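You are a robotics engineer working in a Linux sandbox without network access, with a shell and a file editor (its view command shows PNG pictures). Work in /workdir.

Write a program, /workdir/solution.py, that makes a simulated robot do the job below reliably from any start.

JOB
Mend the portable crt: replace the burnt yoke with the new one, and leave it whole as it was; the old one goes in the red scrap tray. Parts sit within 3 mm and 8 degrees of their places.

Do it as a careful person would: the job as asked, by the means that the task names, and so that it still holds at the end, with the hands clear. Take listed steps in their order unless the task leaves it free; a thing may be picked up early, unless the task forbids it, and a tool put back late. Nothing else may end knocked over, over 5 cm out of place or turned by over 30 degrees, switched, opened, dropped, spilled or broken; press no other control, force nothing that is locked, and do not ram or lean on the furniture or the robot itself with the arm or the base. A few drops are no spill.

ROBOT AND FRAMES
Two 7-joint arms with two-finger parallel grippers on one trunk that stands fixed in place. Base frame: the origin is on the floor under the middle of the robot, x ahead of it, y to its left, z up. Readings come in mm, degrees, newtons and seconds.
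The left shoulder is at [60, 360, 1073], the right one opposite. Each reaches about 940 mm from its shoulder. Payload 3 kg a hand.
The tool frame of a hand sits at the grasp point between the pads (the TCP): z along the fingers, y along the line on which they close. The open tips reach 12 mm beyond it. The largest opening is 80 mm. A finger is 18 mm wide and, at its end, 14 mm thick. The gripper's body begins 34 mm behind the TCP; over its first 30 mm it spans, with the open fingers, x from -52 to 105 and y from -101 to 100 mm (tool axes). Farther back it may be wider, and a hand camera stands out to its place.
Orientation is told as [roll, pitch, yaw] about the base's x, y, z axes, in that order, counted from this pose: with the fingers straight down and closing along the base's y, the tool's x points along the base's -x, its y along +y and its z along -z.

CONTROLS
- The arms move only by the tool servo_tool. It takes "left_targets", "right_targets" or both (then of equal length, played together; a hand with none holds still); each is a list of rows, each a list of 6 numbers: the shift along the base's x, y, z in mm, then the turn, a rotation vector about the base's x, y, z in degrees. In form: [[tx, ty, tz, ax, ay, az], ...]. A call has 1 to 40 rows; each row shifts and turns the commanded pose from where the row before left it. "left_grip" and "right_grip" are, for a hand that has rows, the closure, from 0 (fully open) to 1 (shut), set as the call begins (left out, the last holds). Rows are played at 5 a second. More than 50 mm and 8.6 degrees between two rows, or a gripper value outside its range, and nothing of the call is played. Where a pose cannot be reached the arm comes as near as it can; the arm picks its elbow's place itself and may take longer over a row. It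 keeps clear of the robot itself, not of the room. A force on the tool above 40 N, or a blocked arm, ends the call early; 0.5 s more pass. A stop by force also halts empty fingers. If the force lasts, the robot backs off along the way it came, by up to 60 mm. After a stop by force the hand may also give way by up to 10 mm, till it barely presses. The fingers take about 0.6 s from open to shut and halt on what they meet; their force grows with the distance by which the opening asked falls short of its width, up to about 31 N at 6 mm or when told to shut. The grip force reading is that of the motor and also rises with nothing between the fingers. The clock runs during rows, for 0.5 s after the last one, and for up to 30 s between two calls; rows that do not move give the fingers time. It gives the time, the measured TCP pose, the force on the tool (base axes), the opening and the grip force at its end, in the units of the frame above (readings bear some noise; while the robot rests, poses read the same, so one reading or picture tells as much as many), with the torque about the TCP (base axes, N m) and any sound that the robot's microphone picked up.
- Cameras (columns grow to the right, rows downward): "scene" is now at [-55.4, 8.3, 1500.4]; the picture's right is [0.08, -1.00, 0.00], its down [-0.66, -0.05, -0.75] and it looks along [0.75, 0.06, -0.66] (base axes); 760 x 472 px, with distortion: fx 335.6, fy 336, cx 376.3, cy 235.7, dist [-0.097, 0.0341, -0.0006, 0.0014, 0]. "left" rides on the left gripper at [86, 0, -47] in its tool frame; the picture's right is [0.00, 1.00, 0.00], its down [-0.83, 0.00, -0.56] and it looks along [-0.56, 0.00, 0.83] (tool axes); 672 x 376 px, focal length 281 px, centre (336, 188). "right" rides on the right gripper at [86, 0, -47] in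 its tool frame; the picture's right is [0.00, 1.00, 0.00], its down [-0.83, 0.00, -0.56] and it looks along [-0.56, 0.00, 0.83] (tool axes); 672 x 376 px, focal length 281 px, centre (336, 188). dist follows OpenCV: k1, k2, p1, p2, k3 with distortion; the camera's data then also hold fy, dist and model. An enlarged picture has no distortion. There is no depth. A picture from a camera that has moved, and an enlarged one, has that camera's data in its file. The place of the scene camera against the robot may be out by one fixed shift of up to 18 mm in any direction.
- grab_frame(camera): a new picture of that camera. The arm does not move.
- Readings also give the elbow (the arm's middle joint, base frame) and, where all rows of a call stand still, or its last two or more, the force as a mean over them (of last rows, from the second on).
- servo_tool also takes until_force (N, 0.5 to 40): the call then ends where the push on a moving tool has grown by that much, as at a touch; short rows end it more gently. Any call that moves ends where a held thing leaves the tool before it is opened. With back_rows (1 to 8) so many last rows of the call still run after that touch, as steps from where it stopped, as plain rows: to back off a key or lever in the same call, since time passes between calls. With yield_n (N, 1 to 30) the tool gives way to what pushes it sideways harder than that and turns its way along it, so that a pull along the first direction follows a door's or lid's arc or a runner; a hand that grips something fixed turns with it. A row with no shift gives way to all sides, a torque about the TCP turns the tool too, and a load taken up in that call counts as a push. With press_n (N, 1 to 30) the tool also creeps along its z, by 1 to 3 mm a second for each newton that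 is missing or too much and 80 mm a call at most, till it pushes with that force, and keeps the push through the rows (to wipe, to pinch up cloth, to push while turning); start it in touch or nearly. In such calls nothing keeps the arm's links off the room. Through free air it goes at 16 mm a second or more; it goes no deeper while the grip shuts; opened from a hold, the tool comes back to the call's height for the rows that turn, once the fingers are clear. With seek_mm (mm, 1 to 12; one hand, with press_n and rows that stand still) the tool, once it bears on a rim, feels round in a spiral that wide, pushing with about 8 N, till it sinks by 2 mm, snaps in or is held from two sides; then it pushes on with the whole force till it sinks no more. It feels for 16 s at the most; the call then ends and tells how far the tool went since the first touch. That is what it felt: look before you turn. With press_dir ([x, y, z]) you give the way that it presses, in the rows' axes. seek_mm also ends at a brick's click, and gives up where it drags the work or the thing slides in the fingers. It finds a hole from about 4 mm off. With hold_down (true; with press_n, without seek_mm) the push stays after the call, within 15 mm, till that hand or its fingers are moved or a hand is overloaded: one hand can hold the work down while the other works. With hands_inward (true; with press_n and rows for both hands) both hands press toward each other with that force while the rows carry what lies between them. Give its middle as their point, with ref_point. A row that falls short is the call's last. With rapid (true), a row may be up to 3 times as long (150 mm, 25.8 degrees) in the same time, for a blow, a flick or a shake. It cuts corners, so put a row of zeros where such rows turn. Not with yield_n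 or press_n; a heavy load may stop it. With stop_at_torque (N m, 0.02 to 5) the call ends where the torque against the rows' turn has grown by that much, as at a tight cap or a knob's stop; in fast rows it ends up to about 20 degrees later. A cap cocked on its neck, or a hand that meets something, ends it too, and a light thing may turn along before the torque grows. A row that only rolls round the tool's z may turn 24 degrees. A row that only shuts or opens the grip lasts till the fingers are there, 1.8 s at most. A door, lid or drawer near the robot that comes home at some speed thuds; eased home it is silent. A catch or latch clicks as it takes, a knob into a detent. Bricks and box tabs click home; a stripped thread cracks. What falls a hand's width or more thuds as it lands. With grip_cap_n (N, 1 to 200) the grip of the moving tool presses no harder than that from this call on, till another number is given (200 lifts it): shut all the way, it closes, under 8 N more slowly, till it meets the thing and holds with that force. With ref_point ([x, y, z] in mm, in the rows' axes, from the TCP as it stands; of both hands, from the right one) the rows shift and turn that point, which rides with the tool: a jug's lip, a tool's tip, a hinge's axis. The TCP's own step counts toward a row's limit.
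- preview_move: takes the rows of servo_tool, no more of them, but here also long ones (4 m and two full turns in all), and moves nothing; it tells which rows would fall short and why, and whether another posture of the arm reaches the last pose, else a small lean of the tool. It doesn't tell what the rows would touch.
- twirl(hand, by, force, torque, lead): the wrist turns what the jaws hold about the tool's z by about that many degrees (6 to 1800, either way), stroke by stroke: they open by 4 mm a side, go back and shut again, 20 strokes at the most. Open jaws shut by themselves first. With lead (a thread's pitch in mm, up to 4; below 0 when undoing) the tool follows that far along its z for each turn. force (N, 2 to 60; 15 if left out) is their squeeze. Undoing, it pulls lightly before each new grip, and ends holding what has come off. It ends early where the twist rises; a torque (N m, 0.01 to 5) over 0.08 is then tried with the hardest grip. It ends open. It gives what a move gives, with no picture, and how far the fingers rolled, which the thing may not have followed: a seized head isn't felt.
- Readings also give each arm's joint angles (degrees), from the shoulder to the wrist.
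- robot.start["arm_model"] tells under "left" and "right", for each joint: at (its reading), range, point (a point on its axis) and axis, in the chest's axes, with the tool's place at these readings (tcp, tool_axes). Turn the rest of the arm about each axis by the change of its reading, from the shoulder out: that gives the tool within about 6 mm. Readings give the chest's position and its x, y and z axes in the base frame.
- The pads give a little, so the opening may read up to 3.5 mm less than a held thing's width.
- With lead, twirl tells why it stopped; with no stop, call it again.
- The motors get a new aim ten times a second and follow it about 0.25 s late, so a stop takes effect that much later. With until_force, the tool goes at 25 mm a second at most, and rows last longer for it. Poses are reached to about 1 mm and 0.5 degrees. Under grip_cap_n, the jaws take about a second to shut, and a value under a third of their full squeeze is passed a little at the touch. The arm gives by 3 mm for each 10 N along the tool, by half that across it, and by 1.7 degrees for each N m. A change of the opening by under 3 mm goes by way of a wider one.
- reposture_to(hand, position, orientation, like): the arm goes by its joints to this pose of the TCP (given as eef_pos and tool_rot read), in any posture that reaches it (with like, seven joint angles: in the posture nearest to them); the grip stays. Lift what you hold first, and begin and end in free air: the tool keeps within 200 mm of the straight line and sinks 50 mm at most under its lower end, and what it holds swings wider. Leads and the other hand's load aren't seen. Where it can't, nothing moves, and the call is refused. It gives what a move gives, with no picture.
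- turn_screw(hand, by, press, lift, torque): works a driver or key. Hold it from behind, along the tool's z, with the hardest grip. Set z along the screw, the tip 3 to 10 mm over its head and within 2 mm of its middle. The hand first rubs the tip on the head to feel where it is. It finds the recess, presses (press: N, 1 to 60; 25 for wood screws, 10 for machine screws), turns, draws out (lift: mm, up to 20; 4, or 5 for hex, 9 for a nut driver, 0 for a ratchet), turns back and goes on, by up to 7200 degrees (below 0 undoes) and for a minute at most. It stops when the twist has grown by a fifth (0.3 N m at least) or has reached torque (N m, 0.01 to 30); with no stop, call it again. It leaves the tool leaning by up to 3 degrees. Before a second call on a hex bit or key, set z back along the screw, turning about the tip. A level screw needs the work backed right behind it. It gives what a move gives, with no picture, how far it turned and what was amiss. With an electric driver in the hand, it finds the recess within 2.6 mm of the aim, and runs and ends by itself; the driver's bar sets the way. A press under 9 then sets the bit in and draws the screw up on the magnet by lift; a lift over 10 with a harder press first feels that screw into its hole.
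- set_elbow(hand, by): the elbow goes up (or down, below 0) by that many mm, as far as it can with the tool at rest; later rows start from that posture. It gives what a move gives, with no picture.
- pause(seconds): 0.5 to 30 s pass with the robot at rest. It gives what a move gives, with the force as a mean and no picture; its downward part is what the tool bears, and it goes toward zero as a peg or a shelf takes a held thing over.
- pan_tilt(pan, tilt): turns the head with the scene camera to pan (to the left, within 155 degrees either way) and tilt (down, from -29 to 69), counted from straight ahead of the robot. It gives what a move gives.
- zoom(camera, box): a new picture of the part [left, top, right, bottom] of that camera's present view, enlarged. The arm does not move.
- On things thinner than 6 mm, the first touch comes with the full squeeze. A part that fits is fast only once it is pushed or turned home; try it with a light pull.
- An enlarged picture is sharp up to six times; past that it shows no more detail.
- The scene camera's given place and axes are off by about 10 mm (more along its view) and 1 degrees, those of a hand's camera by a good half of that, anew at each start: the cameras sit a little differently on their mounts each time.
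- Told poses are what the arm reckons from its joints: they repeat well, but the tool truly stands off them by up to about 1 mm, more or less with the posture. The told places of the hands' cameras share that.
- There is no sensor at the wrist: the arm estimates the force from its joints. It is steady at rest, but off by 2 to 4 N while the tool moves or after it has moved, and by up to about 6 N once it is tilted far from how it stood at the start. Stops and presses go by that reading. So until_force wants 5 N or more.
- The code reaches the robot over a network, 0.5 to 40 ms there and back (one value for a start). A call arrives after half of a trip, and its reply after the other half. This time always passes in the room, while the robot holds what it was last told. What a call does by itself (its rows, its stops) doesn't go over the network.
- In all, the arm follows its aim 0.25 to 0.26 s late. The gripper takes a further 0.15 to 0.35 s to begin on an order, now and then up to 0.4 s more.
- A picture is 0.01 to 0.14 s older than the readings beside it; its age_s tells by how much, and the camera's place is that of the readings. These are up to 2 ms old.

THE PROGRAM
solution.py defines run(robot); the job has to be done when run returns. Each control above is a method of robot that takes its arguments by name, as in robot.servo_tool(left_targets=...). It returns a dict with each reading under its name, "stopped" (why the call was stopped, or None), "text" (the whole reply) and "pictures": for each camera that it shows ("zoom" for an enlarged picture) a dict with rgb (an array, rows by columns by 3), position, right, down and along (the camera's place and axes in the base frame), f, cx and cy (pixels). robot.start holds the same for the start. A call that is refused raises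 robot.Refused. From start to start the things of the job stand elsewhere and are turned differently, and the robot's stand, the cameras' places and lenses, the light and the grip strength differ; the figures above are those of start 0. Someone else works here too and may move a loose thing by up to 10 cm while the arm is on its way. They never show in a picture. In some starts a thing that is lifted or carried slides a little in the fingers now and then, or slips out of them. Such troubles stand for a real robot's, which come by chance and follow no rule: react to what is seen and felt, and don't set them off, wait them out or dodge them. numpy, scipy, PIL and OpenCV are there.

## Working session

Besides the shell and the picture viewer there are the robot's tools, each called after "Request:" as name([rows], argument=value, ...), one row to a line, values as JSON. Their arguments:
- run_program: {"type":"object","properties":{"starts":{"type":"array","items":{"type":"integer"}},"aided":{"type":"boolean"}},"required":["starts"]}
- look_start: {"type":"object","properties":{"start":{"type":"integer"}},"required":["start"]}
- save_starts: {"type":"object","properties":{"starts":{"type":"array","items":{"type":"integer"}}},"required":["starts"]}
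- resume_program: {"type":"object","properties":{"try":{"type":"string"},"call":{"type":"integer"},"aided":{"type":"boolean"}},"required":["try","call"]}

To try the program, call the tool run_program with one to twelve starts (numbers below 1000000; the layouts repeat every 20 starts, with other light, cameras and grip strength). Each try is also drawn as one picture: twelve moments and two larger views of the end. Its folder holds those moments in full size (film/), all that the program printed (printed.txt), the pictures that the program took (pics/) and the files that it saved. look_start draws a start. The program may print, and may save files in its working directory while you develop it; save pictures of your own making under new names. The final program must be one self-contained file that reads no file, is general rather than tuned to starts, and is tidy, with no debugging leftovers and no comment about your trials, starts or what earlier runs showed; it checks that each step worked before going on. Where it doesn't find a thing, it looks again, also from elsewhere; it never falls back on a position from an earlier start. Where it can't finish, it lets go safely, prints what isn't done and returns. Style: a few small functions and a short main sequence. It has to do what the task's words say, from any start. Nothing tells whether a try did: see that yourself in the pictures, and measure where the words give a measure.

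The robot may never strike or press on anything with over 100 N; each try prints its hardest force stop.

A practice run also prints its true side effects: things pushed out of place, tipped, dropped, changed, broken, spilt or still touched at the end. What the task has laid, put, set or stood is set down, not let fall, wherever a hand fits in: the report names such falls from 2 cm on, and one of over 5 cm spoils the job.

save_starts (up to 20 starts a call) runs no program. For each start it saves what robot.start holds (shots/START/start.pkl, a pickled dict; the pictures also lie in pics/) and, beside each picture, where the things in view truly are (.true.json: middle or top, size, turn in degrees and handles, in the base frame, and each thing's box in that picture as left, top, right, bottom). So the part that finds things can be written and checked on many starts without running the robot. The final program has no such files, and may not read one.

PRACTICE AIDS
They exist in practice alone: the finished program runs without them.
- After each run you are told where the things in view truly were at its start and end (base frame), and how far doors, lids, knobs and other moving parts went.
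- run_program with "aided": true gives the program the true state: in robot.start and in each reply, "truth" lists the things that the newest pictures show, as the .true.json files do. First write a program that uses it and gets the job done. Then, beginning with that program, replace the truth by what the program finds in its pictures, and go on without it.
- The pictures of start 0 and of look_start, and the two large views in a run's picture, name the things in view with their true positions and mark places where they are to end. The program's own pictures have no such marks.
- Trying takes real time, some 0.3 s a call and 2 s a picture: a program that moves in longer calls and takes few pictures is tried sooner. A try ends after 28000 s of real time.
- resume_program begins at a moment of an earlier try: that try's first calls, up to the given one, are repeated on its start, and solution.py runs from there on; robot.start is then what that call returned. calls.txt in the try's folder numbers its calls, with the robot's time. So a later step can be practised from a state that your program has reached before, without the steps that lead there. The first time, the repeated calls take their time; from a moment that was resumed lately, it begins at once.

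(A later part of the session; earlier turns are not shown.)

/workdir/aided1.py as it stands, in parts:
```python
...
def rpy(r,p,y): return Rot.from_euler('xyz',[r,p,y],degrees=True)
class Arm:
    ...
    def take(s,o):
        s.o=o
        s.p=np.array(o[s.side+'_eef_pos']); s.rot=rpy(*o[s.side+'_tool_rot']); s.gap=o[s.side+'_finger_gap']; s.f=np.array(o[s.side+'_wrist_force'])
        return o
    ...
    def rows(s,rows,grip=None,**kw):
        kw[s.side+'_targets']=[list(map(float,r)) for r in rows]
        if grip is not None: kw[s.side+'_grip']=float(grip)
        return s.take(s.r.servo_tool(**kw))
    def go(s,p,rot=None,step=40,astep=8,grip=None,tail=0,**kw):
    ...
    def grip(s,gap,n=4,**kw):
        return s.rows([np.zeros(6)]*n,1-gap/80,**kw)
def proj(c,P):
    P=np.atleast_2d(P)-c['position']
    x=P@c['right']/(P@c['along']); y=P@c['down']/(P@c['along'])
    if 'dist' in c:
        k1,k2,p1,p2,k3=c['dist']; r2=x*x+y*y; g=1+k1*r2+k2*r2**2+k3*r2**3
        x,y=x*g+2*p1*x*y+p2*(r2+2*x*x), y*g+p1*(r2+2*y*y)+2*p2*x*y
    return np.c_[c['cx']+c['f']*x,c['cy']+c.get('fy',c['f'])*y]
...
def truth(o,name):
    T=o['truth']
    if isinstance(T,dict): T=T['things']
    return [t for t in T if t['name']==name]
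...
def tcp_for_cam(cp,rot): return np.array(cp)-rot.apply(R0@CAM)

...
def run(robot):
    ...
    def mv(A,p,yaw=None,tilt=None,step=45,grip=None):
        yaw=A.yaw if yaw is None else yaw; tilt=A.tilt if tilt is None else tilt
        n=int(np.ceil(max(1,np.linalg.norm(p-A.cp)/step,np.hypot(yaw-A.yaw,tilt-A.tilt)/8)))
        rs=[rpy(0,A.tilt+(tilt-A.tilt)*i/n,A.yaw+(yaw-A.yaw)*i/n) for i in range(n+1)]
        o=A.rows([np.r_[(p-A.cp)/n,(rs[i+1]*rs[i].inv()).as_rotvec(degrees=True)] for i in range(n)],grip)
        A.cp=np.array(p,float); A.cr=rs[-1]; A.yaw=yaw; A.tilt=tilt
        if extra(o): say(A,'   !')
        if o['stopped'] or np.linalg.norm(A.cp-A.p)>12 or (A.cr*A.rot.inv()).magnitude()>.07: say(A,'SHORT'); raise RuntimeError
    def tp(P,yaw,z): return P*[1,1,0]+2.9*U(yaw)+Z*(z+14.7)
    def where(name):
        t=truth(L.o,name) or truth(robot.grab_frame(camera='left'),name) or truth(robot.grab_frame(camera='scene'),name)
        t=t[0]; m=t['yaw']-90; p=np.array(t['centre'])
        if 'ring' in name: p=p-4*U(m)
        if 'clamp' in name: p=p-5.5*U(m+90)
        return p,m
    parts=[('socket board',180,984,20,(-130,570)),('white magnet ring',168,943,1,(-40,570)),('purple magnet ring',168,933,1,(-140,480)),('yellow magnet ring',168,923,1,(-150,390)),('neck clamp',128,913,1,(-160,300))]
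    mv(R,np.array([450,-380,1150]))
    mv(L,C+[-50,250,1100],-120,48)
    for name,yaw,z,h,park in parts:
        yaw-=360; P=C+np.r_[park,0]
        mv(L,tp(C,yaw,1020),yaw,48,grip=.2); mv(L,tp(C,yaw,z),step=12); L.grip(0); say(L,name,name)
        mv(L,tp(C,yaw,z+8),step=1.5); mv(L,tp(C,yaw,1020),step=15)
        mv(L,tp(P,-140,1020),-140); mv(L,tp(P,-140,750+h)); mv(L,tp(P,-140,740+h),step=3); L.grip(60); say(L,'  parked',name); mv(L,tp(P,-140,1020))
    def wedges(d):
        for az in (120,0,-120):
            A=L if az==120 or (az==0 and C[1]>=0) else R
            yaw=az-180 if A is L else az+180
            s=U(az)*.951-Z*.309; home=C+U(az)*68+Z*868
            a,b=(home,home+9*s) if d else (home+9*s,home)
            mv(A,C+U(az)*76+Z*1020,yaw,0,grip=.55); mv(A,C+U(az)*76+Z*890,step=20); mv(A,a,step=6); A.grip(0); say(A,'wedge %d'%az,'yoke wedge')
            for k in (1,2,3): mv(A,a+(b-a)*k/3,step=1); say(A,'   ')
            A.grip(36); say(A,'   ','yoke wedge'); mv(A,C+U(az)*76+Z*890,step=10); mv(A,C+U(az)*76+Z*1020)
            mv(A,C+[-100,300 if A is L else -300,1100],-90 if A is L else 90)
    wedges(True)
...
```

View /workdir/tmp/a.png

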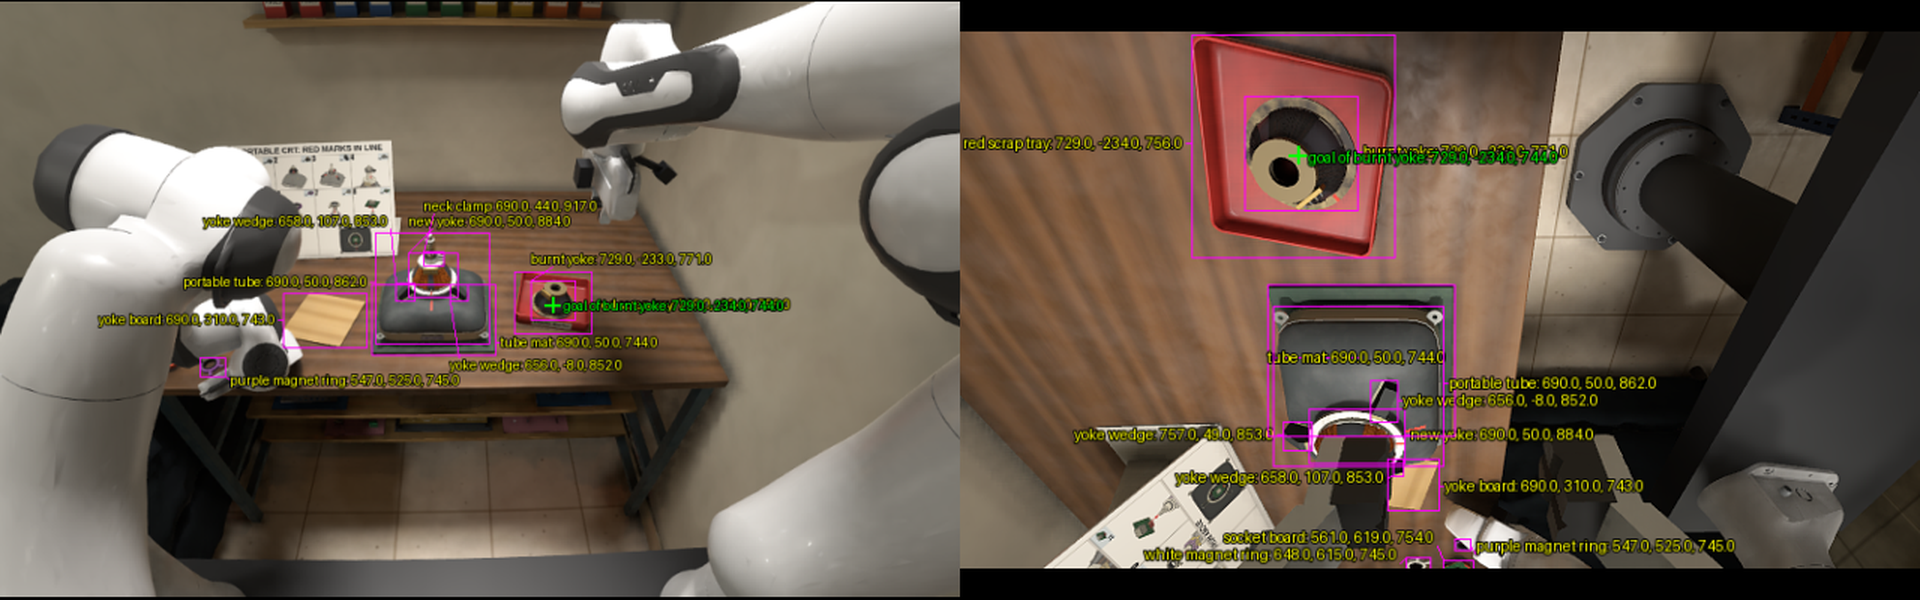

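```bash
cd /workdir
python3 - <<'EOF'
s=open('aided1.py').read()
s=s.replace("""        o=A.rows([np.r_[(p-A.cp)/n,(rs[i+1]*rs[i].inv()).as_rotvec(degrees=True)] for i in range(n)],grip)
""","""        ps=np.round(np.linspace(0,1,n+1)[:,None]*(p-A.cp),1); p=A.cp+ps[-1]
        o=A.rows([np.r_[ps[i+1]-ps[i],(rs[i+1]*rs[i].inv()).as_rotvec(degrees=True)] for i in range(n)],grip)
""")
s=s.replace("""        return s.take(s.r.servo_tool(**kw))""","""        o=s.take(s.r.servo_tool(**kw)); watch(s,o); return o""")
s=s.replace("def proj(c,P):","""SEEN={}
def watch(A,o):
    for t in o['truth']:
        if 'centre' not in t or 'wedge' in t['name']: continue
        p=np.array(t['centre']); held=o[A.side+'_finger_force']>10 and A.gap>20 and np.linalg.norm((p-A.p)[:2])<20 and abs(p[2]-A.p[2]+(35 if 'yoke' in t['name'] else 19 if 'sock' in t['name'] else 11))<6
        rel=A.rot.inv().apply(p-A.p); ry=(t['yaw']-o[A.side+'_tool_rot'][2]+180)%360-180
        new=(held,p,t['yaw'],t['tilt'],rel,ry); old=SEEN.get(t['name']); SEEN[t['name']]=new
        if old is None: continue
        if held and old[0]:
            if np.linalg.norm(rel-old[4])>1.7 or abs(ry-old[5])>1.8 or abs(t['tilt']-old[3])>1: print('@@ SLID',o['time'],t['name'],A.p,(rel-old[4]).round(1),round(ry-old[5]),old[3],t['tilt'],A.gap)
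        elif np.linalg.norm(p-old[1])>4 or abs(t['tilt']-old[3])>2: print('@@ MOVED',o['time'],t['name'],old[1:4],new[1:4],A.side,A.p)
def proj(c,P):""")
s=s.replace("168,943,1,","168,944,2,").replace("168,933,1,","168,934,2,").replace("168,923,1,","168,924,2,").replace("128,913,1,","128,914,2,").replace("740.5+h","741+h")
s=s.replace("Z*868","Z*871").replace("mv(A,a+(b-a)*k/3,step=1)","mv(A,a+(b-a)*k/3+Z*.7,step=1)")
s=s.replace("mv(A,C+[-100,300 if A is L else -300,1100]","mv(A,np.array([560,300 if A is L else -300,1100])")
open('solution.py','w').write(s); open('aided1.py','w').write(s)
EOF
```

```text
(no output)
```

Request:
run_program(starts=[0,2,3,5,11,13], aided=true)

```text
start 0: the program crashed; ended at 169 s after 90 calls; force stops 0; side effects: yk tube is still touched; yk burnt is still touched; picture: runs/008_start0/film.png
truly, at the start (base frame, mm): new yoke middle [737.0, 272.0, 772.0], turned -34.0 degrees; yoke wedge middle [707.0, -156.0, 853.0], turned -120.0 degrees; yoke wedge middle [805.0, -100.0, 853.0], turned 0.0 degrees; yoke wedge middle [707.0, -44.0, 853.0], turned 120.0 degrees; yellow magnet ring middle [736.0, -100.0, 927.0], turned -90.0 degrees; purple magnet ring middle [736.0, -100.0, 937.0], turned -90.0 degrees; white magnet ring middle [736.0, -100.0, 947.0], turned -90.0 degrees; neck clamp middle [740.0, -106.0, 917.0], turned -90.0 degrees; socket board middle [740.0, -100.0, 979.0], turned -90.0 degrees; burnt yoke middle [740.0, -100.0, 884.0], turned -90.0 degrees; scrap top [791.0, -376.0, 744.0], turned -92.0 degrees
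truly, at the end (base frame, mm): new yoke middle [737.0, 272.0, 772.0], turned -34.0 degrees; yoke wedge middle [700.0, -165.0, 850.0], turned -122.0 degrees; yoke wedge middle [816.0, -102.0, 850.0], turned 3.0 degrees; yoke wedge middle [702.0, -35.0, 850.0], turned 122.0 degrees; yellow magnet ring middle [589.0, 287.0, 745.0], turned -36.0 degrees; purple magnet ring middle [598.0, 377.0, 745.0], turned -37.0 degrees; white magnet ring middle [699.0, 467.0, 745.0], turned -35.0 degrees; neck clamp middle [586.0, 200.0, 745.0], turned 2.0 degrees; socket board middle [610.0, 469.0, 754.0], turned -50.0 degrees; burnt yoke middle [740.0, -100.0, 884.0], turned -64.0 degrees; scrap top [791.0, -376.0, 744.0], turned -92.0 degrees; portable tube middle [740.0, -100.0, 862.0], turned -89.0 degrees; tube mat middle [740.0, -100.0, 744.0], turned -90.0 degrees; red scrap tray middle [791.0, -376.0, 756.0], turned -92.0 degrees; yoke board middle [767.0, 197.0, 743.0], turned -70.0 degrees
.0, -104.0, 852.0], 3.0, 18), ([703.0, -36.0, 850.0], 120.0, 18)] []
    r t 134.7 err [-7.2 -6.5  5.8] gap 0.0 F [-2.6 -0.9  6.4] q [  16   59    6   55   -6   66 -156] elb [ 360 -268 1165]  []
    r t 135.8 err [-7.9 -5.8  6.1] gap 0.0 F [-3.9  0.4  4.9] q [  16   60    6   54   -6   66 -156] elb [ 361 -267 1160]  []
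    r t 136.9 err [-7.8 -5.5  6.1] gap 0.0 F [-3.8 -0.5  6.7] q [  16   61    6   52   -6   67 -156] elb [ 362 -267 1153]  []
    r t 139.0 err [-7.8 -5.7  6.2] gap 36.0 F [-2.1 -0.2 -0.2] q [  16   61    6   51   -6   68 -156] elb [ 363 -266 1153] [([707.0, -157.0, 853.0], -120.0, 18), ([815.0, -102.0, 850.0], 2.0, 18), ([703.0, -36.0, 850.0], 120.0, 18)] []
wedge -120 r t 151.1 err [-8.  -5.9  2.3] gap 12.7 F [-2.1 -0.3 -0.8] q [ 17  34   0 100   0  46 -40] elb [ 295 -289 1288] [([704.0, -156.0, 853.0], -122.0, 18), ([815.0, -102.0, 850.0], 2.0, 18), ([703.0, -36.0, 850.0], 120.0, 18)] []
    r t 152.2 err [-7.5 -5.5  2.2] gap 12.7 F [-1.5  1.  -1. ] q [ 17  34   0 100   0  46 -40] elb [ 294 -289 1289]  []
    r t 153.3 err [-7.8 -5.3  2.5] gap 12.7 F [0.  1.8 0.2] q [ 16  34   0 101   0  45 -40] elb [ 294 -290 1290]  []
    r t 154.4 err [-8.2 -6.2  1.9] gap 12.7 F [-1.6  1.  -1. ] q [ 16  33   0 102   0  45 -40] elb [ 293 -292 1291]  []
    r t 156.2 err [-8.2 -6.3  2. ] gap 35.7 F [-1.8  0.8 -0.8] q [ 16  33   0 102   0  45 -40] elb [ 293 -292 1291] [([699.0, -164.0, 850.0], -122.0, 18), ([815.0, -102.0, 850.0], 2.0, 18), ([703.0, -36.0, 850.0], 120.0, 18)] []
yoke r t 167.8 err [-9.4 -8.3  6.9] gap 34.9 F [-5.7 -4.8 12.4] q [ 55  45 -50 108 -60 -24 -95] elb [ 261 -184 1260] [([740.0, -100.0, 884.0], -64.0, 1)] []
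SHORT r t 168.6 err [-9.4 -8.3  5. ] gap 34.7 F [-6.5 -2.2  8.7] q [ 55  44 -50 108 -60 -24 -95] elb [ 261 -185 1261]  []
Traceback (most recent call last):
  File "solution.py", line 112, in run
    for k in range(1,5): mv(R,tp(C,195,904+2*k)); say(R,'   ','burnt yoke')
                         ~~^^^^^^^^^^^^^^^^^^^^^
  File "solution.py", line 84, in mv
    if o['stopped'] or np.linalg.norm(A.cp-A.p)>12 or (A.cr*A.rot.inv()).magnitude()>.07: say(A,'SHORT'); raise RuntimeError
                                                                                                          ^^^^^^^^^^^^^^^^^^
RuntimeError

start 2: the program crashed; ended at 21 s after 10 calls; force stops 0; side effects: yk card is still touched; picture: runs/008_start2/film.png
truly, at the start (base frame, mm): new yoke middle [508.0, 379.0, 773.0], turned -136.0 degrees; yoke wedge middle [507.0, -6.0, 853.0], turned -120.0 degrees; yoke wedge middle [605.0, 50.0, 853.0], turned 0.0 degrees; yoke wedge middle [507.0, 106.0, 853.0], turned 120.0 degrees; yellow magnet ring middle [536.0, 50.0, 927.0], turned -90.0 degrees; purple magnet ring middle [536.0, 50.0, 937.0], turned -90.0 degrees; white magnet ring middle [536.0, 50.0, 947.0], turned -90.0 degrees; neck clamp middle [540.0, 44.0, 917.0], turned -90.0 degrees; socket board middle [540.0, 50.0, 979.0], turned -90.0 degrees; burnt yoke middle [540.0, 50.0, 884.0], turned -90.0 degrees; scrap top [545.0, -256.0, 744.0], turned -61.0 degrees
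truly, at the end (base frame, mm): new yoke middle [508.0, 379.0, 773.0], turned -136.0 degrees; yoke wedge middle [507.0, -6.0, 853.0], turned -120.0 degrees; yoke wedge middle [605.0, 50.0, 853.0], turned 0.0 degrees; yoke wedge middle [507.0, 106.0, 853.0], turned 120.0 degrees; yellow magnet ring middle [536.0, 50.0, 927.0], turned -90.0 degrees; purple magnet ring middle [536.0, 50.0, 937.0], turned -90.0 degrees; white magnet ring middle [536.0, 50.0, 947.0], turned -90.0 degrees; neck clamp middle [540.0, 44.0, 917.0], turned -90.0 degrees; socket board middle [411.0, 619.0, 767.0], turned -50.0 degrees; burnt yoke middle [540.0, 50.0, 884.0], turned -90.0 degrees; scrap top [545.0, -256.0, 744.0], turned -61.0 degrees; yoke board middle [524.0, 315.0, 743.0], turned -79.0 degrees; red scrap tray middle [545.0, -256.0, 756.0], turned -61.0 degrees
socket board l t 11.1 err [-0.1 -0.6  0. ] gap 25.2 F [ 0.1 -3.4 -1.3] q [ 20   2  14 135 -90  25 -67] elb [ 138  311 1386] [([540.0, 50.0, 979.0], -90.0, 0)] []
   ! l t 12.8 err [0.1 0.6 0. ] gap 25.2 F [ 0.7 -1.6 -2.5] q [ 20   1  14 135 -88  24 -69] elb [ 133  313 1388]  ['heard: pop']
   ! l t 20.0 err [ 0.3 -0.3  4.3] gap 25.2 F [ 1.4 -1.7 -1.5] q [  55  -60 -117  154 -164   48  -72] elb [ -50  642 1197]  ['left hand out of reach, approached as far as the arm can: row 6 (row 6: joint 5 at its end (1 is at the shoulder); short by 4.0 mm and 0.0 degrees)']
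   ! l t 20.9 err [ 0.8 -0.4 12.9] gap 25.2 F [ 1.3 -2.9  0.2] q [  55  -60 -117  153 -164   48  -72] elb [ -48  643 1196]  ['left hand out of reach, approached as far as the arm can: row 2 (row 2: joint 5 at its end (1 is at the shoulder); short by 3.0 mm and 0.0 degrees)']
SHORT l t 20.9 err [ 0.8 -0.4 12.9] gap 25.2 F [ 1.3 -2.9  0.2] q [  55  -60 -117  153 -164   48  -72] elb [ -48  643 1196]  ['left hand out of reach, approached as far as the arm can: row 2 (row 2: joint 5 at its end (1 is at the shoulder); short by 3.0 mm and 0.0 degrees)']
Traceback (most recent call last):
  File "solution.py", line 99, in run
    mv(L,tp(P,-140,1020),-140); mv(L,tp(P,-140,750+h)); mv(L,tp(P,-140,740+h),step=3); L.grip(60); say(L,'  parked',name); mv(L,tp(P,-140,1020))
                                                        ~~^^^^^^^^^^^^^^^^^^^^^^^^^^^
  File "solution.py", line 84, in mv
    if o['stopped'] or np.linalg.norm(A.cp-A.p)>12 or (A.cr*A.rot.inv()).magnitude()>.07: say(A,'SHORT'); raise RuntimeError
                                                                                                          ^^^^^^^^^^^^^^^^^^
RuntimeError

start 3: the program crashed; ended at 213 s after 113 calls; force stops 0; side effects: none; picture: runs/008_start3/film.png
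truly, at the start (base frame, mm): new yoke middle [609.0, 205.0, 772.0], turned -157.0 degrees; yoke wedge middle [607.0, -106.0, 853.0], turned -120.0 degrees; yoke wedge middle [705.0, -50.0, 853.0], turned 0.0 degrees; yoke wedge middle [607.0, 6.0, 853.0], turned 120.0 degrees; yellow magnet ring middle [636.0, -50.0, 927.0], turned -90.0 degrees; purple magnet ring middle [636.0, -50.0, 937.0], turned -90.0 degrees; white magnet ring middle [636.0, -50.0, 947.0], turned -90.0 degrees; neck clamp middle [640.0, -56.0, 917.0], turned -90.0 degrees; socket board middle [640.0, -50.0, 979.0], turned -90.0 degrees; burnt yoke middle [640.0, -50.0, 884.0], turned -90.0 degrees; scrap top [704.0, -349.0, 744.0], turned -60.0 degrees; portable tube middle [640.0, -50.0, 862.0], turned -90.0 degrees
truly, at the end (base frame, mm): new yoke middle [691.0, 429.0, 767.0], turned -61.0 degrees; yoke wedge middle [603.0, -113.0, 850.0], turned -120.0 degrees; yoke wedge middle [715.0, -49.0, 850.0], turned 1.0 degrees; yoke wedge middle [604.0, 14.0, 850.0], turned 120.0 degrees; yellow magnet ring middle [488.0, 337.0, 745.0], turned -36.0 degrees; purple magnet ring middle [498.0, 426.0, 745.0], turned -36.0 degrees; white magnet ring middle [597.0, 517.0, 745.0], turned -37.0 degrees; neck clamp middle [486.0, 249.0, 745.0], turned 0.0 degrees; socket board middle [510.0, 520.0, 754.0], turned -50.0 degrees; burnt yoke middle [705.0, -349.0, 771.0], turned -145.0 degrees; scrap top [704.0, -349.0, 744.0], turned -60.0 degrees; yoke board middle [697.0, 237.0, 743.0], turned -96.0 degrees; tube leaflet middle [1011.0, 193.0, 873.0], turned -71.0 degrees
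err [ 0.2  0.2 -0.2] gap 53.5 F [-0.6 -0.5 -4.8] q [  17   24    8  114 -121   10  -55] elb [ 252 -291 1328] [([640.0, -49.0, 890.0], -90.0, 0)] []
    r t 175.0 err [0.7 0.4 0.3] gap 53.5 F [-1.5 -0.4 -5.8] q [  17   24    7  114 -121   10  -56] elb [ 251 -291 1329] [([641.0, -49.0, 892.0], -90.0, 0)] []
    r t 177.4 err [ 0.2 -0.5  0.2] gap 53.5 F [-2.1  0.7 -4.3] q [  17    9    6  121  -75    7 -101] elb [ 182 -314 1372] [([641.0, -50.0, 1025.0], -90.0, 0)] []
  tray r t 184.2 err [ 0.1 -0.5  0.3] gap 79.9 F [-1.4 -0.4 -2.2] q [  14   37  -10  113 -100   27  -41] elb [ 310 -315 1278] [([705.0, -349.0, 771.0], -145.0, 0)] []
new [609. 205. 772.] -247.0
new l t 195.9 err [-0.1 -0.1  0.4] gap 53.8 F [-0.7 -0.3 -0.2] q [ 62  42 -45 119  48  40 -82] elb [ 231  164 1271] [([611.0, 206.0, 772.0], -157.0, 5)] []
@@ MOVED 204.5 new yoke (array([690., 432., 770.]), -61.0, 4) (array([691., 429., 767.]), -61.0, 0) left [690.9 431.1 801.3]
staged l t 204.5 err [0.9 1.1 3.3] gap 79.9 F [-0.1  0.2 -0.3] q [ 43  58 -56 103  61  54 -11] elb [ 322  211 1199] [([691.0, 429.0, 767.0], -61.0, 0)] []
   ! l t 213.1 err [ 0.4  0.3 55.9] gap 79.9 F [ 1.6  2.  -1.6] q [  17   37  -22  131    0  -33 -162] elb [ 311  318 1278]  ['left hand out of reach, approached as far as the arm can: row 6 (row 6: joint 6 at its end (1 is at the shoulder); short by 10.0 mm and 0.0 degrees)']
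SHORT l t 213.1 err [ 0.4  0.3 55.9] gap 79.9 F [ 1.6  2.  -1.6] q [  17   37  -22  131    0  -33 -162] elb [ 311  318 1278]  ['left hand out of reach, approached as far as the arm can: row 6 (row 6: joint 6 at its end (1 is at the shoulder); short by 10.0 mm and 0.0 degrees)']
Traceback (most recent call last):
  File "solution.py", line 120, in run
    mv(L,tp(N,y,900),y,48); mv(L,tp(N,y,787),step=12); L.grip(0); say(L,'new','new yoke'); mv(L,tp(N,y,1045)); mv(L,tp(C,-195,1045),-195); say(L,'over','new yoke'); robot.grab_frame(camera='left')
                            ~~^^^^^^^^^^^^^^^^^^^^^^^
  File "solution.py", line 84, in mv
    if o['stopped'] or np.linalg.norm(A.cp-A.p)>12 or (A.cr*A.rot.inv()).magnitude()>.07: say(A,'SHORT'); raise RuntimeError
                                                                                                          ^^^^^^^^^^^^^^^^^^
RuntimeError

start 5: the program crashed; ended at 40 s after 19 calls; force stops 0; side effects: none; picture: runs/008_start5/film.png
truly, at the start (base frame, mm): new yoke middle [666.0, 283.0, 772.0], turned -13.0 degrees; yoke wedge middle [557.0, -106.0, 853.0], turned -120.0 degrees; yoke wedge middle [655.0, -50.0, 853.0], turned 0.0 degrees; yoke wedge middle [557.0, 6.0, 853.0], turned 120.0 degrees; yellow magnet ring middle [586.0, -50.0, 927.0], turned -90.0 degrees; purple magnet ring middle [586.0, -50.0, 937.0], turned -90.0 degrees; white magnet ring middle [586.0, -50.0, 947.0], turned -90.0 degrees; neck clamp middle [590.0, -56.0, 917.0], turned -90.0 degrees; socket board middle [590.0, -50.0, 979.0], turned -90.0 degrees; burnt yoke middle [590.0, -50.0, 884.0], turned -90.0 degrees; scrap top [613.0, -340.0, 744.0], turned -114.0 degrees; portable tube middle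 [590.0, -50.0, 862.0], turned -90.0 degrees; yoke board middle [614.0, 216.0, 743.0], turned -96.0 degrees
truly, at the end (base frame, mm): new yoke middle [666.0, 283.0, 772.0], turned -13.0 degrees; yoke wedge middle [558.0, -107.0, 853.0], turned -120.0 degrees; yoke wedge middle [655.0, -50.0, 853.0], turned 0.0 degrees; yoke wedge middle [558.0, 6.0, 853.0], turned 120.0 degrees; yellow magnet ring middle [586.0, -50.0, 927.0], turned -90.0 degrees; purple magnet ring middle [586.0, -50.0, 937.0], turned -90.0 degrees; white magnet ring middle [550.0, 515.0, 745.0], turned -35.0 degrees; neck clamp middle [590.0, -56.0, 917.0], turned -90.0 degrees; socket board middle [460.0, 520.0, 754.0], turned -50.0 degrees; burnt yoke middle [590.0, -50.0, 884.0], turned -90.0 degrees; scrap top [613.0, -340.0, 744.0], turned -114.0 degrees; yoke board middle [614.0, 216.0, 743.0], turned -96.0 degrees; tube leaflet middle [901.0, 305.0, 873.0], turned -106.0 degrees; red scrap tray middle [613.0, -340.0, 756.0], turned -114.0 degrees
socket board l t 11.2 err [-0.3 -0.2  0.3] gap 25.2 F [-1.1  0.3  1.6] q [ 28  17  14 116 -81  32 -74] elb [ 200  265 1353] [([590.0, -50.0, 979.0], -90.0, 0)] []
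   ! l t 12.9 err [-0.2 -0.3 -0.5] gap 25.2 F [-0.3 -0.3  1.2] q [ 27  16  14 116 -80  32 -76] elb [ 197  267 1355]  ['heard: pop']
  parked l t 21.8 err [-0.1  0.1  0.4] gap 60.3 F [-0.5 -0.3 -0.8] q [   7   22  -22  149 -156   35    4] elb [ 252  367 1337] [([460.0, 520.0, 754.0], -50.0, 0)] []
white magnet ring l t 31.8 err [-0.7  0.2  0.4] gap 39.7 F [-1.5 -0.7  2.6] q [ 27  20  10 116 -96  20 -69] elb [ 219  262 1341] [([587.0, -50.0, 947.0], -86.0, 0)] []
@@ SLID 38.2 white magnet ring [ 547.2  519.4 1035.3] [ 1.7  0.6 -2.2] -1 0 1 39.1
@@ MOVED 40.3 white magnet ring (array([ 549.,  519., 1020.]), -35.0, 1) (array([550., 515., 745.]), -35.0, 0) left [547.5 518.5 765.6]
   ! l t 40.3 err [-0.3  0.4 -1.1] gap 0.0 F [-0.3  2.2  0.3] q [  -4   29  -10  133 -146   30   -7] elb [ 284  391 1308]  ['stopped in row 6 (left hand): the held thing left the tool; the commanded pose is now the measured one']
SHORT l t 40.3 err [-0.3  0.4 -1.1] gap 0.0 F [-0.3  2.2  0.3] q [  -4   29  -10  133 -146   30   -7] elb [ 284  391 1308]  ['stopped in row 6 (left hand): the held thing left the tool; the commanded pose is now the measured one']
Traceback (most recent call last):
  File "solution.py", line 99, in run
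    mv(L,tp(P,-140,1020),-140); mv(L,tp(P,-140,750+h)); mv(L,tp(P,-140,740+h),step=3); L.grip(60); say(L,'  parked',name); mv(L,tp(P,-140,1020))
                                ~~^^^^^^^^^^^^^^^^^^^^
  File "solution.py", line 84, in mv
    if o['stopped'] or np.linalg.norm(A.cp-A.p)>12 or (A.cr*A.rot.inv()).magnitude()>.07: say(A,'SHORT'); raise RuntimeError
                                                                                                          ^^^^^^^^^^^^^^^^^^
RuntimeError

start 11: the program crashed; ended at 110 s after 53 calls; force stops 0; side effects: none; picture: runs/008_start11/film.png
truly, at the start (base frame, mm): new yoke middle [744.0, 358.0, 771.0], turned 64.0 degrees; yoke wedge middle [657.0, -56.0, 853.0], turned -120.0 degrees; yoke wedge middle [755.0, 0.0, 853.0], turned 0.0 degrees; yoke wedge middle [657.0, 56.0, 853.0], turned 120.0 degrees; yellow magnet ring middle [686.0, 0.0, 927.0], turned -90.0 degrees; purple magnet ring middle [686.0, 0.0, 937.0], turned -90.0 degrees; white magnet ring middle [686.0, 0.0, 947.0], turned -90.0 degrees; neck clamp middle [690.0, -6.0, 917.0], turned -90.0 degrees; socket board middle [690.0, 0.0, 979.0], turned -90.0 degrees; burnt yoke middle [690.0, 0.0, 884.0], turned -90.0 degrees; scrap top [725.0, -327.0, 744.0], turned -53.0 degrees
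truly, at the end (base frame, mm): new yoke middle [744.0, 358.0, 771.0], turned 64.0 degrees; yoke wedge middle [657.0, -56.0, 853.0], turned -120.0 degrees; yoke wedge middle [755.0, 0.0, 853.0], turned 0.0 degrees; yoke wedge middle [658.0, 56.0, 853.0], turned 120.0 degrees; yellow magnet ring middle [538.0, 387.0, 745.0], turned -35.0 degrees; purple magnet ring middle [549.0, 477.0, 745.0], turned -35.0 degrees; white magnet ring middle [648.0, 568.0, 745.0], turned -35.0 degrees; neck clamp middle [536.0, 300.0, 745.0], turned 2.0 degrees; socket board middle [560.0, 570.0, 754.0], turned -50.0 degrees; burnt yoke middle [690.0, 0.0, 884.0], turned -90.0 degrees; scrap top [725.0, -327.0, 744.0], turned -53.0 degrees; yoke board middle [672.0, 292.0, 743.0], turned -103.0 degrees; portable tube middle [690.0, 0.0, 862.0], turned -90.0 degrees; tube mat middle [690.0, 0.0, 744.0], turned -90.0 degrees
0.4] gap 39.9 F [ 2.2 -2.4  2.2] q [ 21  30   6 104 -96  12 -77] elb [ 271  271 1306] [([687.0, 0.0, 938.0], -87.0, 0)] []
  parked l t 63.1 err [ 0.2 -0.2  0. ] gap 59.7 F [ 0.6 -0.9  0.6] q [  -4   30   -5  135 -141   34  -10] elb [ 286  385 1307] [([549.0, 477.0, 745.0], -35.0, 0)] []
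yellow magnet ring l t 72.9 err [-0.4  0.8  0.3] gap 39.9 F [ 0.3 -2.2  0.8] q [ 22  31   4 103 -97  12 -75] elb [ 273  267 1302] [([686.0, 0.0, 927.0], -87.0, 0)] []
  parked l t 84.4 err [-0.1  0.2  0.4] gap 59.7 F [-0.7  0.1  2.4] q [   4   28   -2  139 -127   38  -14] elb [ 281  345 1313] [([538.0, 387.0, 745.0], -35.0, 0)] []
neck clamp l t 93.8 err [ 0.2 -0.4  0.7] gap 31.7 F [0.3 0.1 0.8] q [   4   46   19   81 -135  -20  -76] elb [ 339  311 1236] [([690.0, -6.0, 917.0], -90.0, 0)] []
   ! l t 95.5 err [ 0.4 -0.3  0.2] gap 31.7 F [1.1 1.  0.6] q [   5   45   18   81 -135  -21  -76] elb [ 336  309 1240]  ['heard: pop']
  parked l t 106.8 err [-0.1 -0.3  0.4] gap 59.4 F [2.3 0.  1.2] q [  81   64  -61  127 -127   -5   32] elb [ 180   75 1178] [([536.0, 300.0, 745.0], 2.0, 0)] []
   ! l t 110.1 err [-121.2  227.2   15.3] gap 35.6 F [-0.1  0.7  0.5] q [  98   49  -94  121 -160  -33   44] elb [ 107  115 1284]  ['left hand out of reach, approached as far as the arm can: row 1 (row 1: joint 6 at its end (1 is at the shoulder); short by 16.0 mm and 6.0 degrees)']
SHORT l t 110.1 err [-121.2  227.2   15.3] gap 35.6 F [-0.1  0.7  0.5] q [  98   49  -94  121 -160  -33   44] elb [ 107  115 1284]  ['left hand out of reach, approached as far as the arm can: row 1 (row 1: joint 6 at its end (1 is at the shoulder); short by 16.0 mm and 6.0 degrees)']
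Traceback (most recent call last):
  File "solution.py", line 110, in run
    wedges(True)
    ~~~~~~^^^^^^
  File "solution.py", line 106, in wedges
    mv(A,C+U(az)*76+Z*1020,yaw,0,grip=.55); mv(A,C+U(az)*76+Z*890,step=20); mv(A,a,step=6); A.grip(0); say(A,'wedge %d'%az,'yoke wedge')
    ~~^^^^^^^^^^^^^^^^^^^^^^^^^^^^^^^^^^^^
  File "solution.py", line 84, in mv
    if o['stopped'] or np.linalg.norm(A.cp-A.p)>12 or (A.cr*A.rot.inv()).magnitude()>.07: say(A,'SHORT'); raise RuntimeError
                                                                                                          ^^^^^^^^^^^^^^^^^^
RuntimeError

start 13: the program ran to its end; ended at 402 s after 217 calls; force stops 0; side effects: none; picture: runs/008_start13/film.png
truly, at the start (base frame, mm): new yoke middle [643.0, 190.0, 773.0], turned -56.0 degrees; yoke wedge middle [557.0, -156.0, 853.0], turned -120.0 degrees; yoke wedge middle [655.0, -100.0, 853.0], turned 0.0 degrees; yoke wedge middle [557.0, -44.0, 853.0], turned 120.0 degrees; yellow magnet ring middle [586.0, -100.0, 927.0], turned -90.0 degrees; purple magnet ring middle [586.0, -100.0, 937.0], turned -90.0 degrees; white magnet ring middle [586.0, -100.0, 947.0], turned -90.0 degrees; neck clamp middle [590.0, -106.0, 917.0], turned -90.0 degrees; socket board middle [590.0, -100.0, 979.0], turned -90.0 degrees; burnt yoke middle [590.0, -100.0, 884.0], turned -90.0 degrees; scrap top [574.0, -409.0, 744.0], turned -102.0 degrees; yoke board middle [600.0, 187.0, 743.0], turned -81.0 degrees; tube leaflet middle [869.0, 178.0, 873.0], turned -83.0 degrees; portable tube middle [590.0, -100.0, 862.0], turned -90.0 degrees
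truly, at the end (base frame, mm): new yoke middle [590.0, -100.0, 884.0], turned -90.0 degrees; yoke wedge middle [557.0, -157.0, 853.0], turned -121.0 degrees; yoke wedge middle [655.0, -101.0, 853.0], turned 0.0 degrees; yoke wedge middle [557.0, -43.0, 853.0], turned 120.0 degrees; yellow magnet ring middle [586.0, -101.0, 927.0], turned -89.0 degrees; purple magnet ring middle [587.0, -101.0, 937.0], turned -88.0 degrees; white magnet ring middle [586.0, -101.0, 947.0], turned -88.0 degrees; neck clamp middle [590.0, -106.0, 917.0], turned -91.0 degrees; socket board middle [590.0, -100.0, 979.0], turned -90.0 degrees; burnt yoke middle [575.0, -410.0, 771.0], turned -145.0 degrees; scrap top [574.0, -409.0, 744.0], turned -102.0 degrees; portable tube middle [590.0, -100.0, 862.0], turned -90.0 degrees; tube mat middle [590.0, -100.0, 744.0], turned -90.0 degrees; red scrap tray middle [574.0, -409.0, 756.0], turned -102.0 degrees; yoke board middle [600.0, 187.0, 743.0], turned -81.0 degrees; tube leaflet middle [869.0, 178.0, 873.0], turned -83.0 degrees
     ] -140.0
purple magnet ring l t 342.7 err [-0.5  0.1 -0.3] gap 39.7 F [-0.2 -0.8  0.6] q [  12   22   -5  153 -130   43   -4] elb [ 251  326 1336] [([448.0, 377.0, 745.0], -37.0, 0)] []
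  over l t 348.4 err [-0.1  0.5  0.6] gap 39.7 F [-0.2  0.   0.1] q [ 30  18  12 111 -76  25 -88] elb [ 201  260 1350] [([587.0, -100.0, 1023.0], -89.0, 0)] []
    l t 353.8 err [-0.5 -0.4  0.6] gap 39.7 F [ 0.8 -0.7  2.3] q [ 32  26   9 110 -91  24 -72] elb [ 232  236 1322] [([587.0, -101.0, 937.0], -89.0, 0)] []
  done l t 357.3 err [-0.  -0.1  0.4] gap 63.7 F [-1.1  0.7 -1.1] q [ 30  18  12 111 -76  25 -88] elb [ 201  260 1350] [([587.0, -101.0, 937.0], -88.0, 0)] []
at [-38.70569425 570.27660818 745.        ] -137.0
white magnet ring l t 366.3 err [-0.5 -0.2  0.1] gap 40.0 F [-0.3 -1.2  1.2] q [   2   30  -10  135 -134   33  -10] elb [ 288  364 1306] [([549.0, 467.0, 745.0], -34.0, 0)] []
  over l t 371.4 err [-0.8 -0.7  0.1] gap 40.0 F [ 1.7  0.4 -0.1] q [ 32  18  10 111 -75  24 -88] elb [ 199  257 1350] [([585.0, -101.0, 1022.0], -89.0, 0)] []
    l t 375.9 err [-0.1 -0.2  1.1] gap 40.0 F [ 0.5 -0.2  2.8] q [ 34  25   7 110 -89  23 -74] elb [ 225  236 1326] [([586.0, -100.0, 947.0], -89.0, 0)] []
  done l t 379.4 err [-0.4  0.1  0.2] gap 64.0 F [ 0.1 -0.7 -0.4] q [ 32  17  10 111 -75  24 -88] elb [ 199  258 1350] [([586.0, -101.0, 947.0], -88.0, 0)] []
at [-130.  570.  754.] -140.0
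socket board l t 387.8 err [-0.4  0.   0.3] gap 25.0 F [-1.2 -0.1 -0.5] q [  10   20  -18  151 -146   37    0] elb [ 244  353 1343] [([460.0, 470.0, 755.0], -50.0, 0)] []
  over l t 393.6 err [0.7 0.6 0.6] gap 25.0 F [-0.3 -1.4 -0.3] q [ 32  19  14 109 -72  37 -82] elb [ 200  250 1347] [([591.0, -100.0, 1014.0], -90.0, 0)] []
   ! l t 397.0 err [-0.5  0.2  0.5] gap 25.0 F [-0.6 -0.8  3.3] q [ 32  22  13 109 -77  36 -76] elb [ 211  242 1337]  ['heard: snap']
    l t 397.0 err [-0.5  0.2  0.5] gap 25.0 F [-0.6 -0.8  3.3] q [ 32  22  13 109 -77  36 -76] elb [ 211  242 1337] [([590.0, -100.0, 979.0], -90.0, 0)] ['heard: snap']
    l t 397.9 err [-0.6  0.2  2.5] gap 25.0 F [-0.2 -0.1  7.6] q [ 32  22  13 109 -77  36 -76] elb [ 211  242 1337] [([590.0, -100.0, 979.0], -90.0, 0)] []
    l t 398.9 err [-0.6  0.2  4.5] gap 25.0 F [-0.4  0.8 11.3] q [ 32  22  13 109 -77  36 -76] elb [ 211  242 1337] [([590.0, -100.0, 979.0], -90.0, 0)] []
  done l t 402.4 err [-0.4  0.8 -0.8] gap 64.0 F [-0.1 -0.7 -1.2] q [ 32  19  14 109 -72  37 -81] elb [ 200  250 1347] [([590.0, -100.0, 979.0], -90.0, 0)] []
```

```bash
cd /workdir; for D in $(ls -d runs/* | tail -6); do echo $D; grep -E '@@|!|SHORT' $D/printed.txt | grep -v -E "\['heard: (pop|snap)'\]" | sed 's/\.0\b//g; s/  */ /g' | cut -c1-330| head -12; done
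```

```text
runs/008_start0
@@ SLID 16.4 socket board [ 607.1 468.7 1035.5] [ 3.2 0.8 -1.8] 0 0 4 25.1
@@ MOVED 21.6 socket board (array([610., 469., 755.]), -50, 3) (array([610., 469., 754.]), -50, 0) left [608.1 467.3 778.9]
@@ MOVED 33.5 white magnet ring (array([ 737., -101., 954.]), -87, 1) (array([ 738., -100., 1023.]), -87, 1) left [ 737.8 -99. 1034.1]
@@ MOVED 36.6 white magnet ring (array([ 738., -100., 1023.]), -87, 1) (array([ 699., 468., 1023.]), -35, 1) left [ 697.7 468. 1035.1]
 ! r t 128.4 err [-7.8 -5.8 1.8] gap 36.1 F [-1.8 0.5 -1.7] q [ 16 61 9 31 -8 89 -156] elb [ 360 -261 1155] ['right hand out of reach, approached as far as the arm can: row 23 (row 23: the arm is stretched; short by 10 mm and 3 degrees)']
SHORT r t 168.6 err [-9.4 -8.3 5. ] gap 34.7 F [-6.5 -2.2 8.7] q [ 55 44 -50 108 -60 -24 -95] elb [ 261 -185 1261] []
 if o['stopped'] or np.linalg.norm(A.cp-A.p)>12 or (A.cr*A.rot.inv()).magnitude()>.07: say(A,'SHORT'); raise RuntimeError
runs/008_start11
 ! l t 110.1 err [-121.2 227.2 15.3] gap 35.6 F [-0.1 0.7 0.5] q [ 98 49 -94 121 -160 -33 44] elb [ 107 115 1284] ['left hand out of reach, approached as far as the arm can: row 1 (row 1: joint 6 at its end (1 is at the shoulder); short by 16 mm and 6 degrees)']
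SHORT l t 110.1 err [-121.2 227.2 15.3] gap 35.6 F [-0.1 0.7 0.5] q [ 98 49 -94 121 -160 -33 44] elb [ 107 115 1284] ['left hand out of reach, approached as far as the arm can: row 1 (row 1: joint 6 at its end (1 is at the shoulder); short by 16 mm and 6 degrees)']
 if o['stopped'] or np.linalg.norm(A.cp-A.p)>12 or (A.cr*A.rot.inv()).magnitude()>.07: say(A,'SHORT'); raise RuntimeError
runs/008_start13
runs/008_start2
 ! l t 20 err [ 0.3 -0.3 4.3] gap 25.2 F [ 1.4 -1.7 -1.5] q [ 55 -60 -117 154 -164 48 -72] elb [ -50 642 1197] ['left hand out of reach, approached as far as the arm can: row 6 (row 6: joint 5 at its end (1 is at the shoulder); short by 4 mm and 0 degrees)']
 ! l t 20.9 err [ 0.8 -0.4 12.9] gap 25.2 F [ 1.3 -2.9 0.2] q [ 55 -60 -117 153 -164 48 -72] elb [ -48 643 1196] ['left hand out of reach, approached as far as the arm can: row 2 (row 2: joint 5 at its end (1 is at the shoulder); short by 3 mm and 0 degrees)']
SHORT l t 20.9 err [ 0.8 -0.4 12.9] gap 25.2 F [ 1.3 -2.9 0.2] q [ 55 -60 -117 153 -164 48 -72] elb [ -48 643 1196] ['left hand out of reach, approached as far as the arm can: row 2 (row 2: joint 5 at its end (1 is at the shoulder); short by 3 mm and 0 degrees)']
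 if o['stopped'] or np.linalg.norm(A.cp-A.p)>12 or (A.cr*A.rot.inv()).magnitude()>.07: say(A,'SHORT'); raise RuntimeError
runs/008_start3
@@ MOVED 204.5 new yoke (array([690., 432., 770.]), -61, 4) (array([691., 429., 767.]), -61, 0) left [690.9 431.1 801.3]
 ! l t 213.1 err [ 0.4 0.3 55.9] gap 79.9 F [ 1.6 2. -1.6] q [ 17 37 -22 131 0 -33 -162] elb [ 311 318 1278] ['left hand out of reach, approached as far as the arm can: row 6 (row 6: joint 6 at its end (1 is at the shoulder); short by 10 mm and 0 degrees)']
SHORT l t 213.1 err [ 0.4 0.3 55.9] gap 79.9 F [ 1.6 2. -1.6] q [ 17 37 -22 131 0 -33 -162] elb [ 311 318 1278] ['left hand out of reach, approached as far as the arm can: row 6 (row 6: joint 6 at its end (1 is at the shoulder); short by 10 mm and 0 degrees)']
 if o['stopped'] or np.linalg.norm(A.cp-A.p)>12 or (A.cr*A.rot.inv()).magnitude()>.07: say(A,'SHORT'); raise RuntimeError
runs/008_start5
@@ SLID 38.2 white magnet ring [ 547.2 519.4 1035.3] [ 1.7 0.6 -2.2] -1 0 1 39.1
@@ MOVED 40.3 white magnet ring (array([ 549., 519., 1020.]), -35, 1) (array([550., 515., 745.]), -35, 0) left [547.5 518.5 765.6]
 ! l t 40.3 err [-0.3 0.4 -1.1] gap 0 F [-0.3 2.2 0.3] q [ -4 29 -10 133 -146 30 -7] elb [ 284 391 1308] ['stopped in row 6 (left hand): the held thing left the tool; the commanded pose is now the measured one']
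SHORT l t 40.3 err [-0.3 0.4 -1.1] gap 0 F [-0.3 2.2 0.3] q [ -4 29 -10 133 -146 30 -7] elb [ 284 391 1308] ['stopped in row 6 (left hand): the held thing left the tool; the commanded pose is now the measured one']
 if o['stopped'] or np.linalg.norm(A.cp-A.p)>12 or (A.cr*A.rot.inv()).magnitude()>.07: say(A,'SHORT'); raise RuntimeError
```

```bash
cd /workdir
cat > geo.py <<'EOF'
import cv2
import numpy as np
from numpy.linalg import inv, norm
from scipy.spatial import ConvexHull
from scipy.spatial.transform import Rotation

# ---------------------------------------------------------------- poses (4 x 4, mm and degrees)


def pose(x=0.0, y=0.0, z=0.0, yaw=0.0, pitch=0.0, roll=0.0):
    T = np.eye(4)
    T[:3, :3] = Rotation.from_euler("xyz", [roll, pitch, yaw], degrees=True).as_matrix()
    T[:3, 3] = x, y, z
    return T


def moved(T, shift=(0, 0, 0), turn=(0, 0, 0)):
    """T shifted along the base's axes and turned about its own origin."""
    T = T.copy()
    T[:3, :3] = Rotation.from_rotvec(turn, degrees=True).as_matrix() @ T[:3, :3]
    T[:3, 3] += shift
    return T


def raised(T, dz):
    return moved(T, (0, 0, dz))


def at_height(T, z):
    return raised(T, z - T[2, 3])


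def apply(T, points):
    return np.asarray(points) @ T[:3, :3].T + T[:3, 3]


def turn_between(A, B):
    return Rotation.from_matrix(B[:3, :3] @ A[:3, :3].T).as_rotvec(degrees=True)


def apart(A, B):
    """Distance and angle between two poses."""
    return norm(A[:3, 3] - B[:3, 3]), norm(turn_between(A, B))


def close_to(A, B, mm, degrees):
    distance, angle = apart(A, B)
    return distance <= mm and angle <= degrees


def yaw_of(T):
    return np.degrees(np.arctan2(T[1, 0], T[0, 0]))


def levelled(T):
    return pose(*T[:3, 3], yaw=yaw_of(T))


def wrap(angle, middle=0.0):
    return (angle - middle + 180) % 360 - 180 + middle


# ---------------------------------------------------------------- shapes


def box(x0, x1, y0, y1, z0, z1):
    return np.array([(x, y, z) for x in (x0, x1) for y in (y0, y1) for z in (z0, z1)], float)


def drum(radius, z0, z1, top_radius=None):
    sides = int(np.clip(3 * radius, 32, 96))
    angles = np.arange(sides) * 2 * np.pi / sides
    rim = np.c_[np.cos(angles), np.sin(angles), np.zeros(sides)] / np.cos(np.pi / sides)
    return np.r_[rim * radius + (0, 0, z0), rim * (top_radius or radius) + (0, 0, z1)]


def slab(outline, half_width):
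    return np.array([(x, y, z) for x, z in outline for y in (-half_width, half_width)], float)


class Shape:
    """Convex solids, each given as (corners, colour), with points sampled along their edges."""

    def __init__(self, *solids):
        self.solids = solids
        self.planes, samples, colours = [], [], []
        for corners, colour in solids:
            hull = ConvexHull(corners)
            self.planes.append(np.unique(hull.equations.round(6), axis=0))
            for face, others in enumerate(hull.neighbors):
                for k, other in enumerate(others):
                    normals = hull.equations[[face, other], :3]
                    if other < face or normals[0] @ normals[1] > 0.9999:
                        continue
                    a, b = corners[np.delete(hull.simplices[face], k)]
                    count = int(norm(b - a) / 2 + 0.6)
                    samples += [(a + (b - a) * (i + 0.5) / count, (b - a) / norm(b - a),
                                 *normals, corners.mean(axis=0)) for i in range(count)]
                    colours += [colour] * count
        self.points, self.along, self.face_a, self.face_b, self.middle = np.swapaxes(samples, 0, 1)
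        self.colour = np.array(colours)

    def hides(self, points, eye):
        hidden = np.zeros(len(points), bool)
        for planes in self.planes:
            outside = points @ planes[:, :3].T + planes[:, 3] + 0.1
            slope = (eye - points) @ planes[:, :3].T + 1e-9
            enters = np.where(slope < 0, -outside / slope, 0).max(axis=1).clip(0)
            leaves = np.where(slope > 0, -outside / slope, 1).min(axis=1).clip(max=1)
            hidden |= enters < leaves
        return hidden

    def visible(self, T, view):
        """The edge points that the view shows of the shape at T, and which of them are outline."""
        eye = apply(inv(T), view.eye)
        front_a = np.sum((eye - self.points) * self.face_a, axis=1) > 0
        front_b = np.sum((eye - self.points) * self.face_b, axis=1) > 0
        outline = front_a != front_b
        crease = front_a & (np.sum(self.face_a * self.face_b, axis=1) < 0.9)
        index = np.flatnonzero(outline | crease)
        for shape, place in [(self, T)] + view.blockers:
            index = index[~shape.hides(apply(inv(place) @ T, self.points[index]), apply(inv(place), view.eye))]
        return index, outline[index]
EOF
cat lib0.py > solution.py; cat >> solution.py <<'EOF'
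def run(robot):
    C=np.array(truth(robot.start,'burnt yoke')[0]['centre']); C[2]=0
    D=[]
    for side,sg in (('left',-1),('right',1)):
        A=Arm(robot,side); home=A.p.copy()
        def shot(tag,box):
            z=robot.zoom(camera=side,box=box)['pictures']['zoom'] if box else robot.grab_frame(camera=side)['pictures'][side]
            D.append(dict(tag=tag,side=side,pic=z,p=A.p,rot=A.o[side+'_tool_rot'],gap=A.gap,C=C)); return z
        A.go(C+[-100,-sg*300,1100],rpy(0,34,sg*90),tail=2)
        shot('f',None); shot('f',[70,270,260,376]); shot('f',[412,270,602,376])
        A.grip(20,6); shot('f',[230,258,442,376]); A.grip(80)
        for yaw,tilt,dist in ((90,34,150),(0,34,150),(0,0,170),(90,0,170),(180,10,170),(180,48,140),(180,48,260)):
            r=rpy(0,tilt,sg*yaw); look=r.apply([.5627,0,-.8266])
            A.go(tcp_for_cam(C+[0,0,983]-look*dist,r),r,tail=2); shot('b',[176,98,496,278])
        A.go(A.cp,rpy(0,30,sg*90)); A.go(home,rpy(0,0,0))
    pickle.dump(D,open('data.pkl','wb'))
EOF
```

```text
(no output)
```

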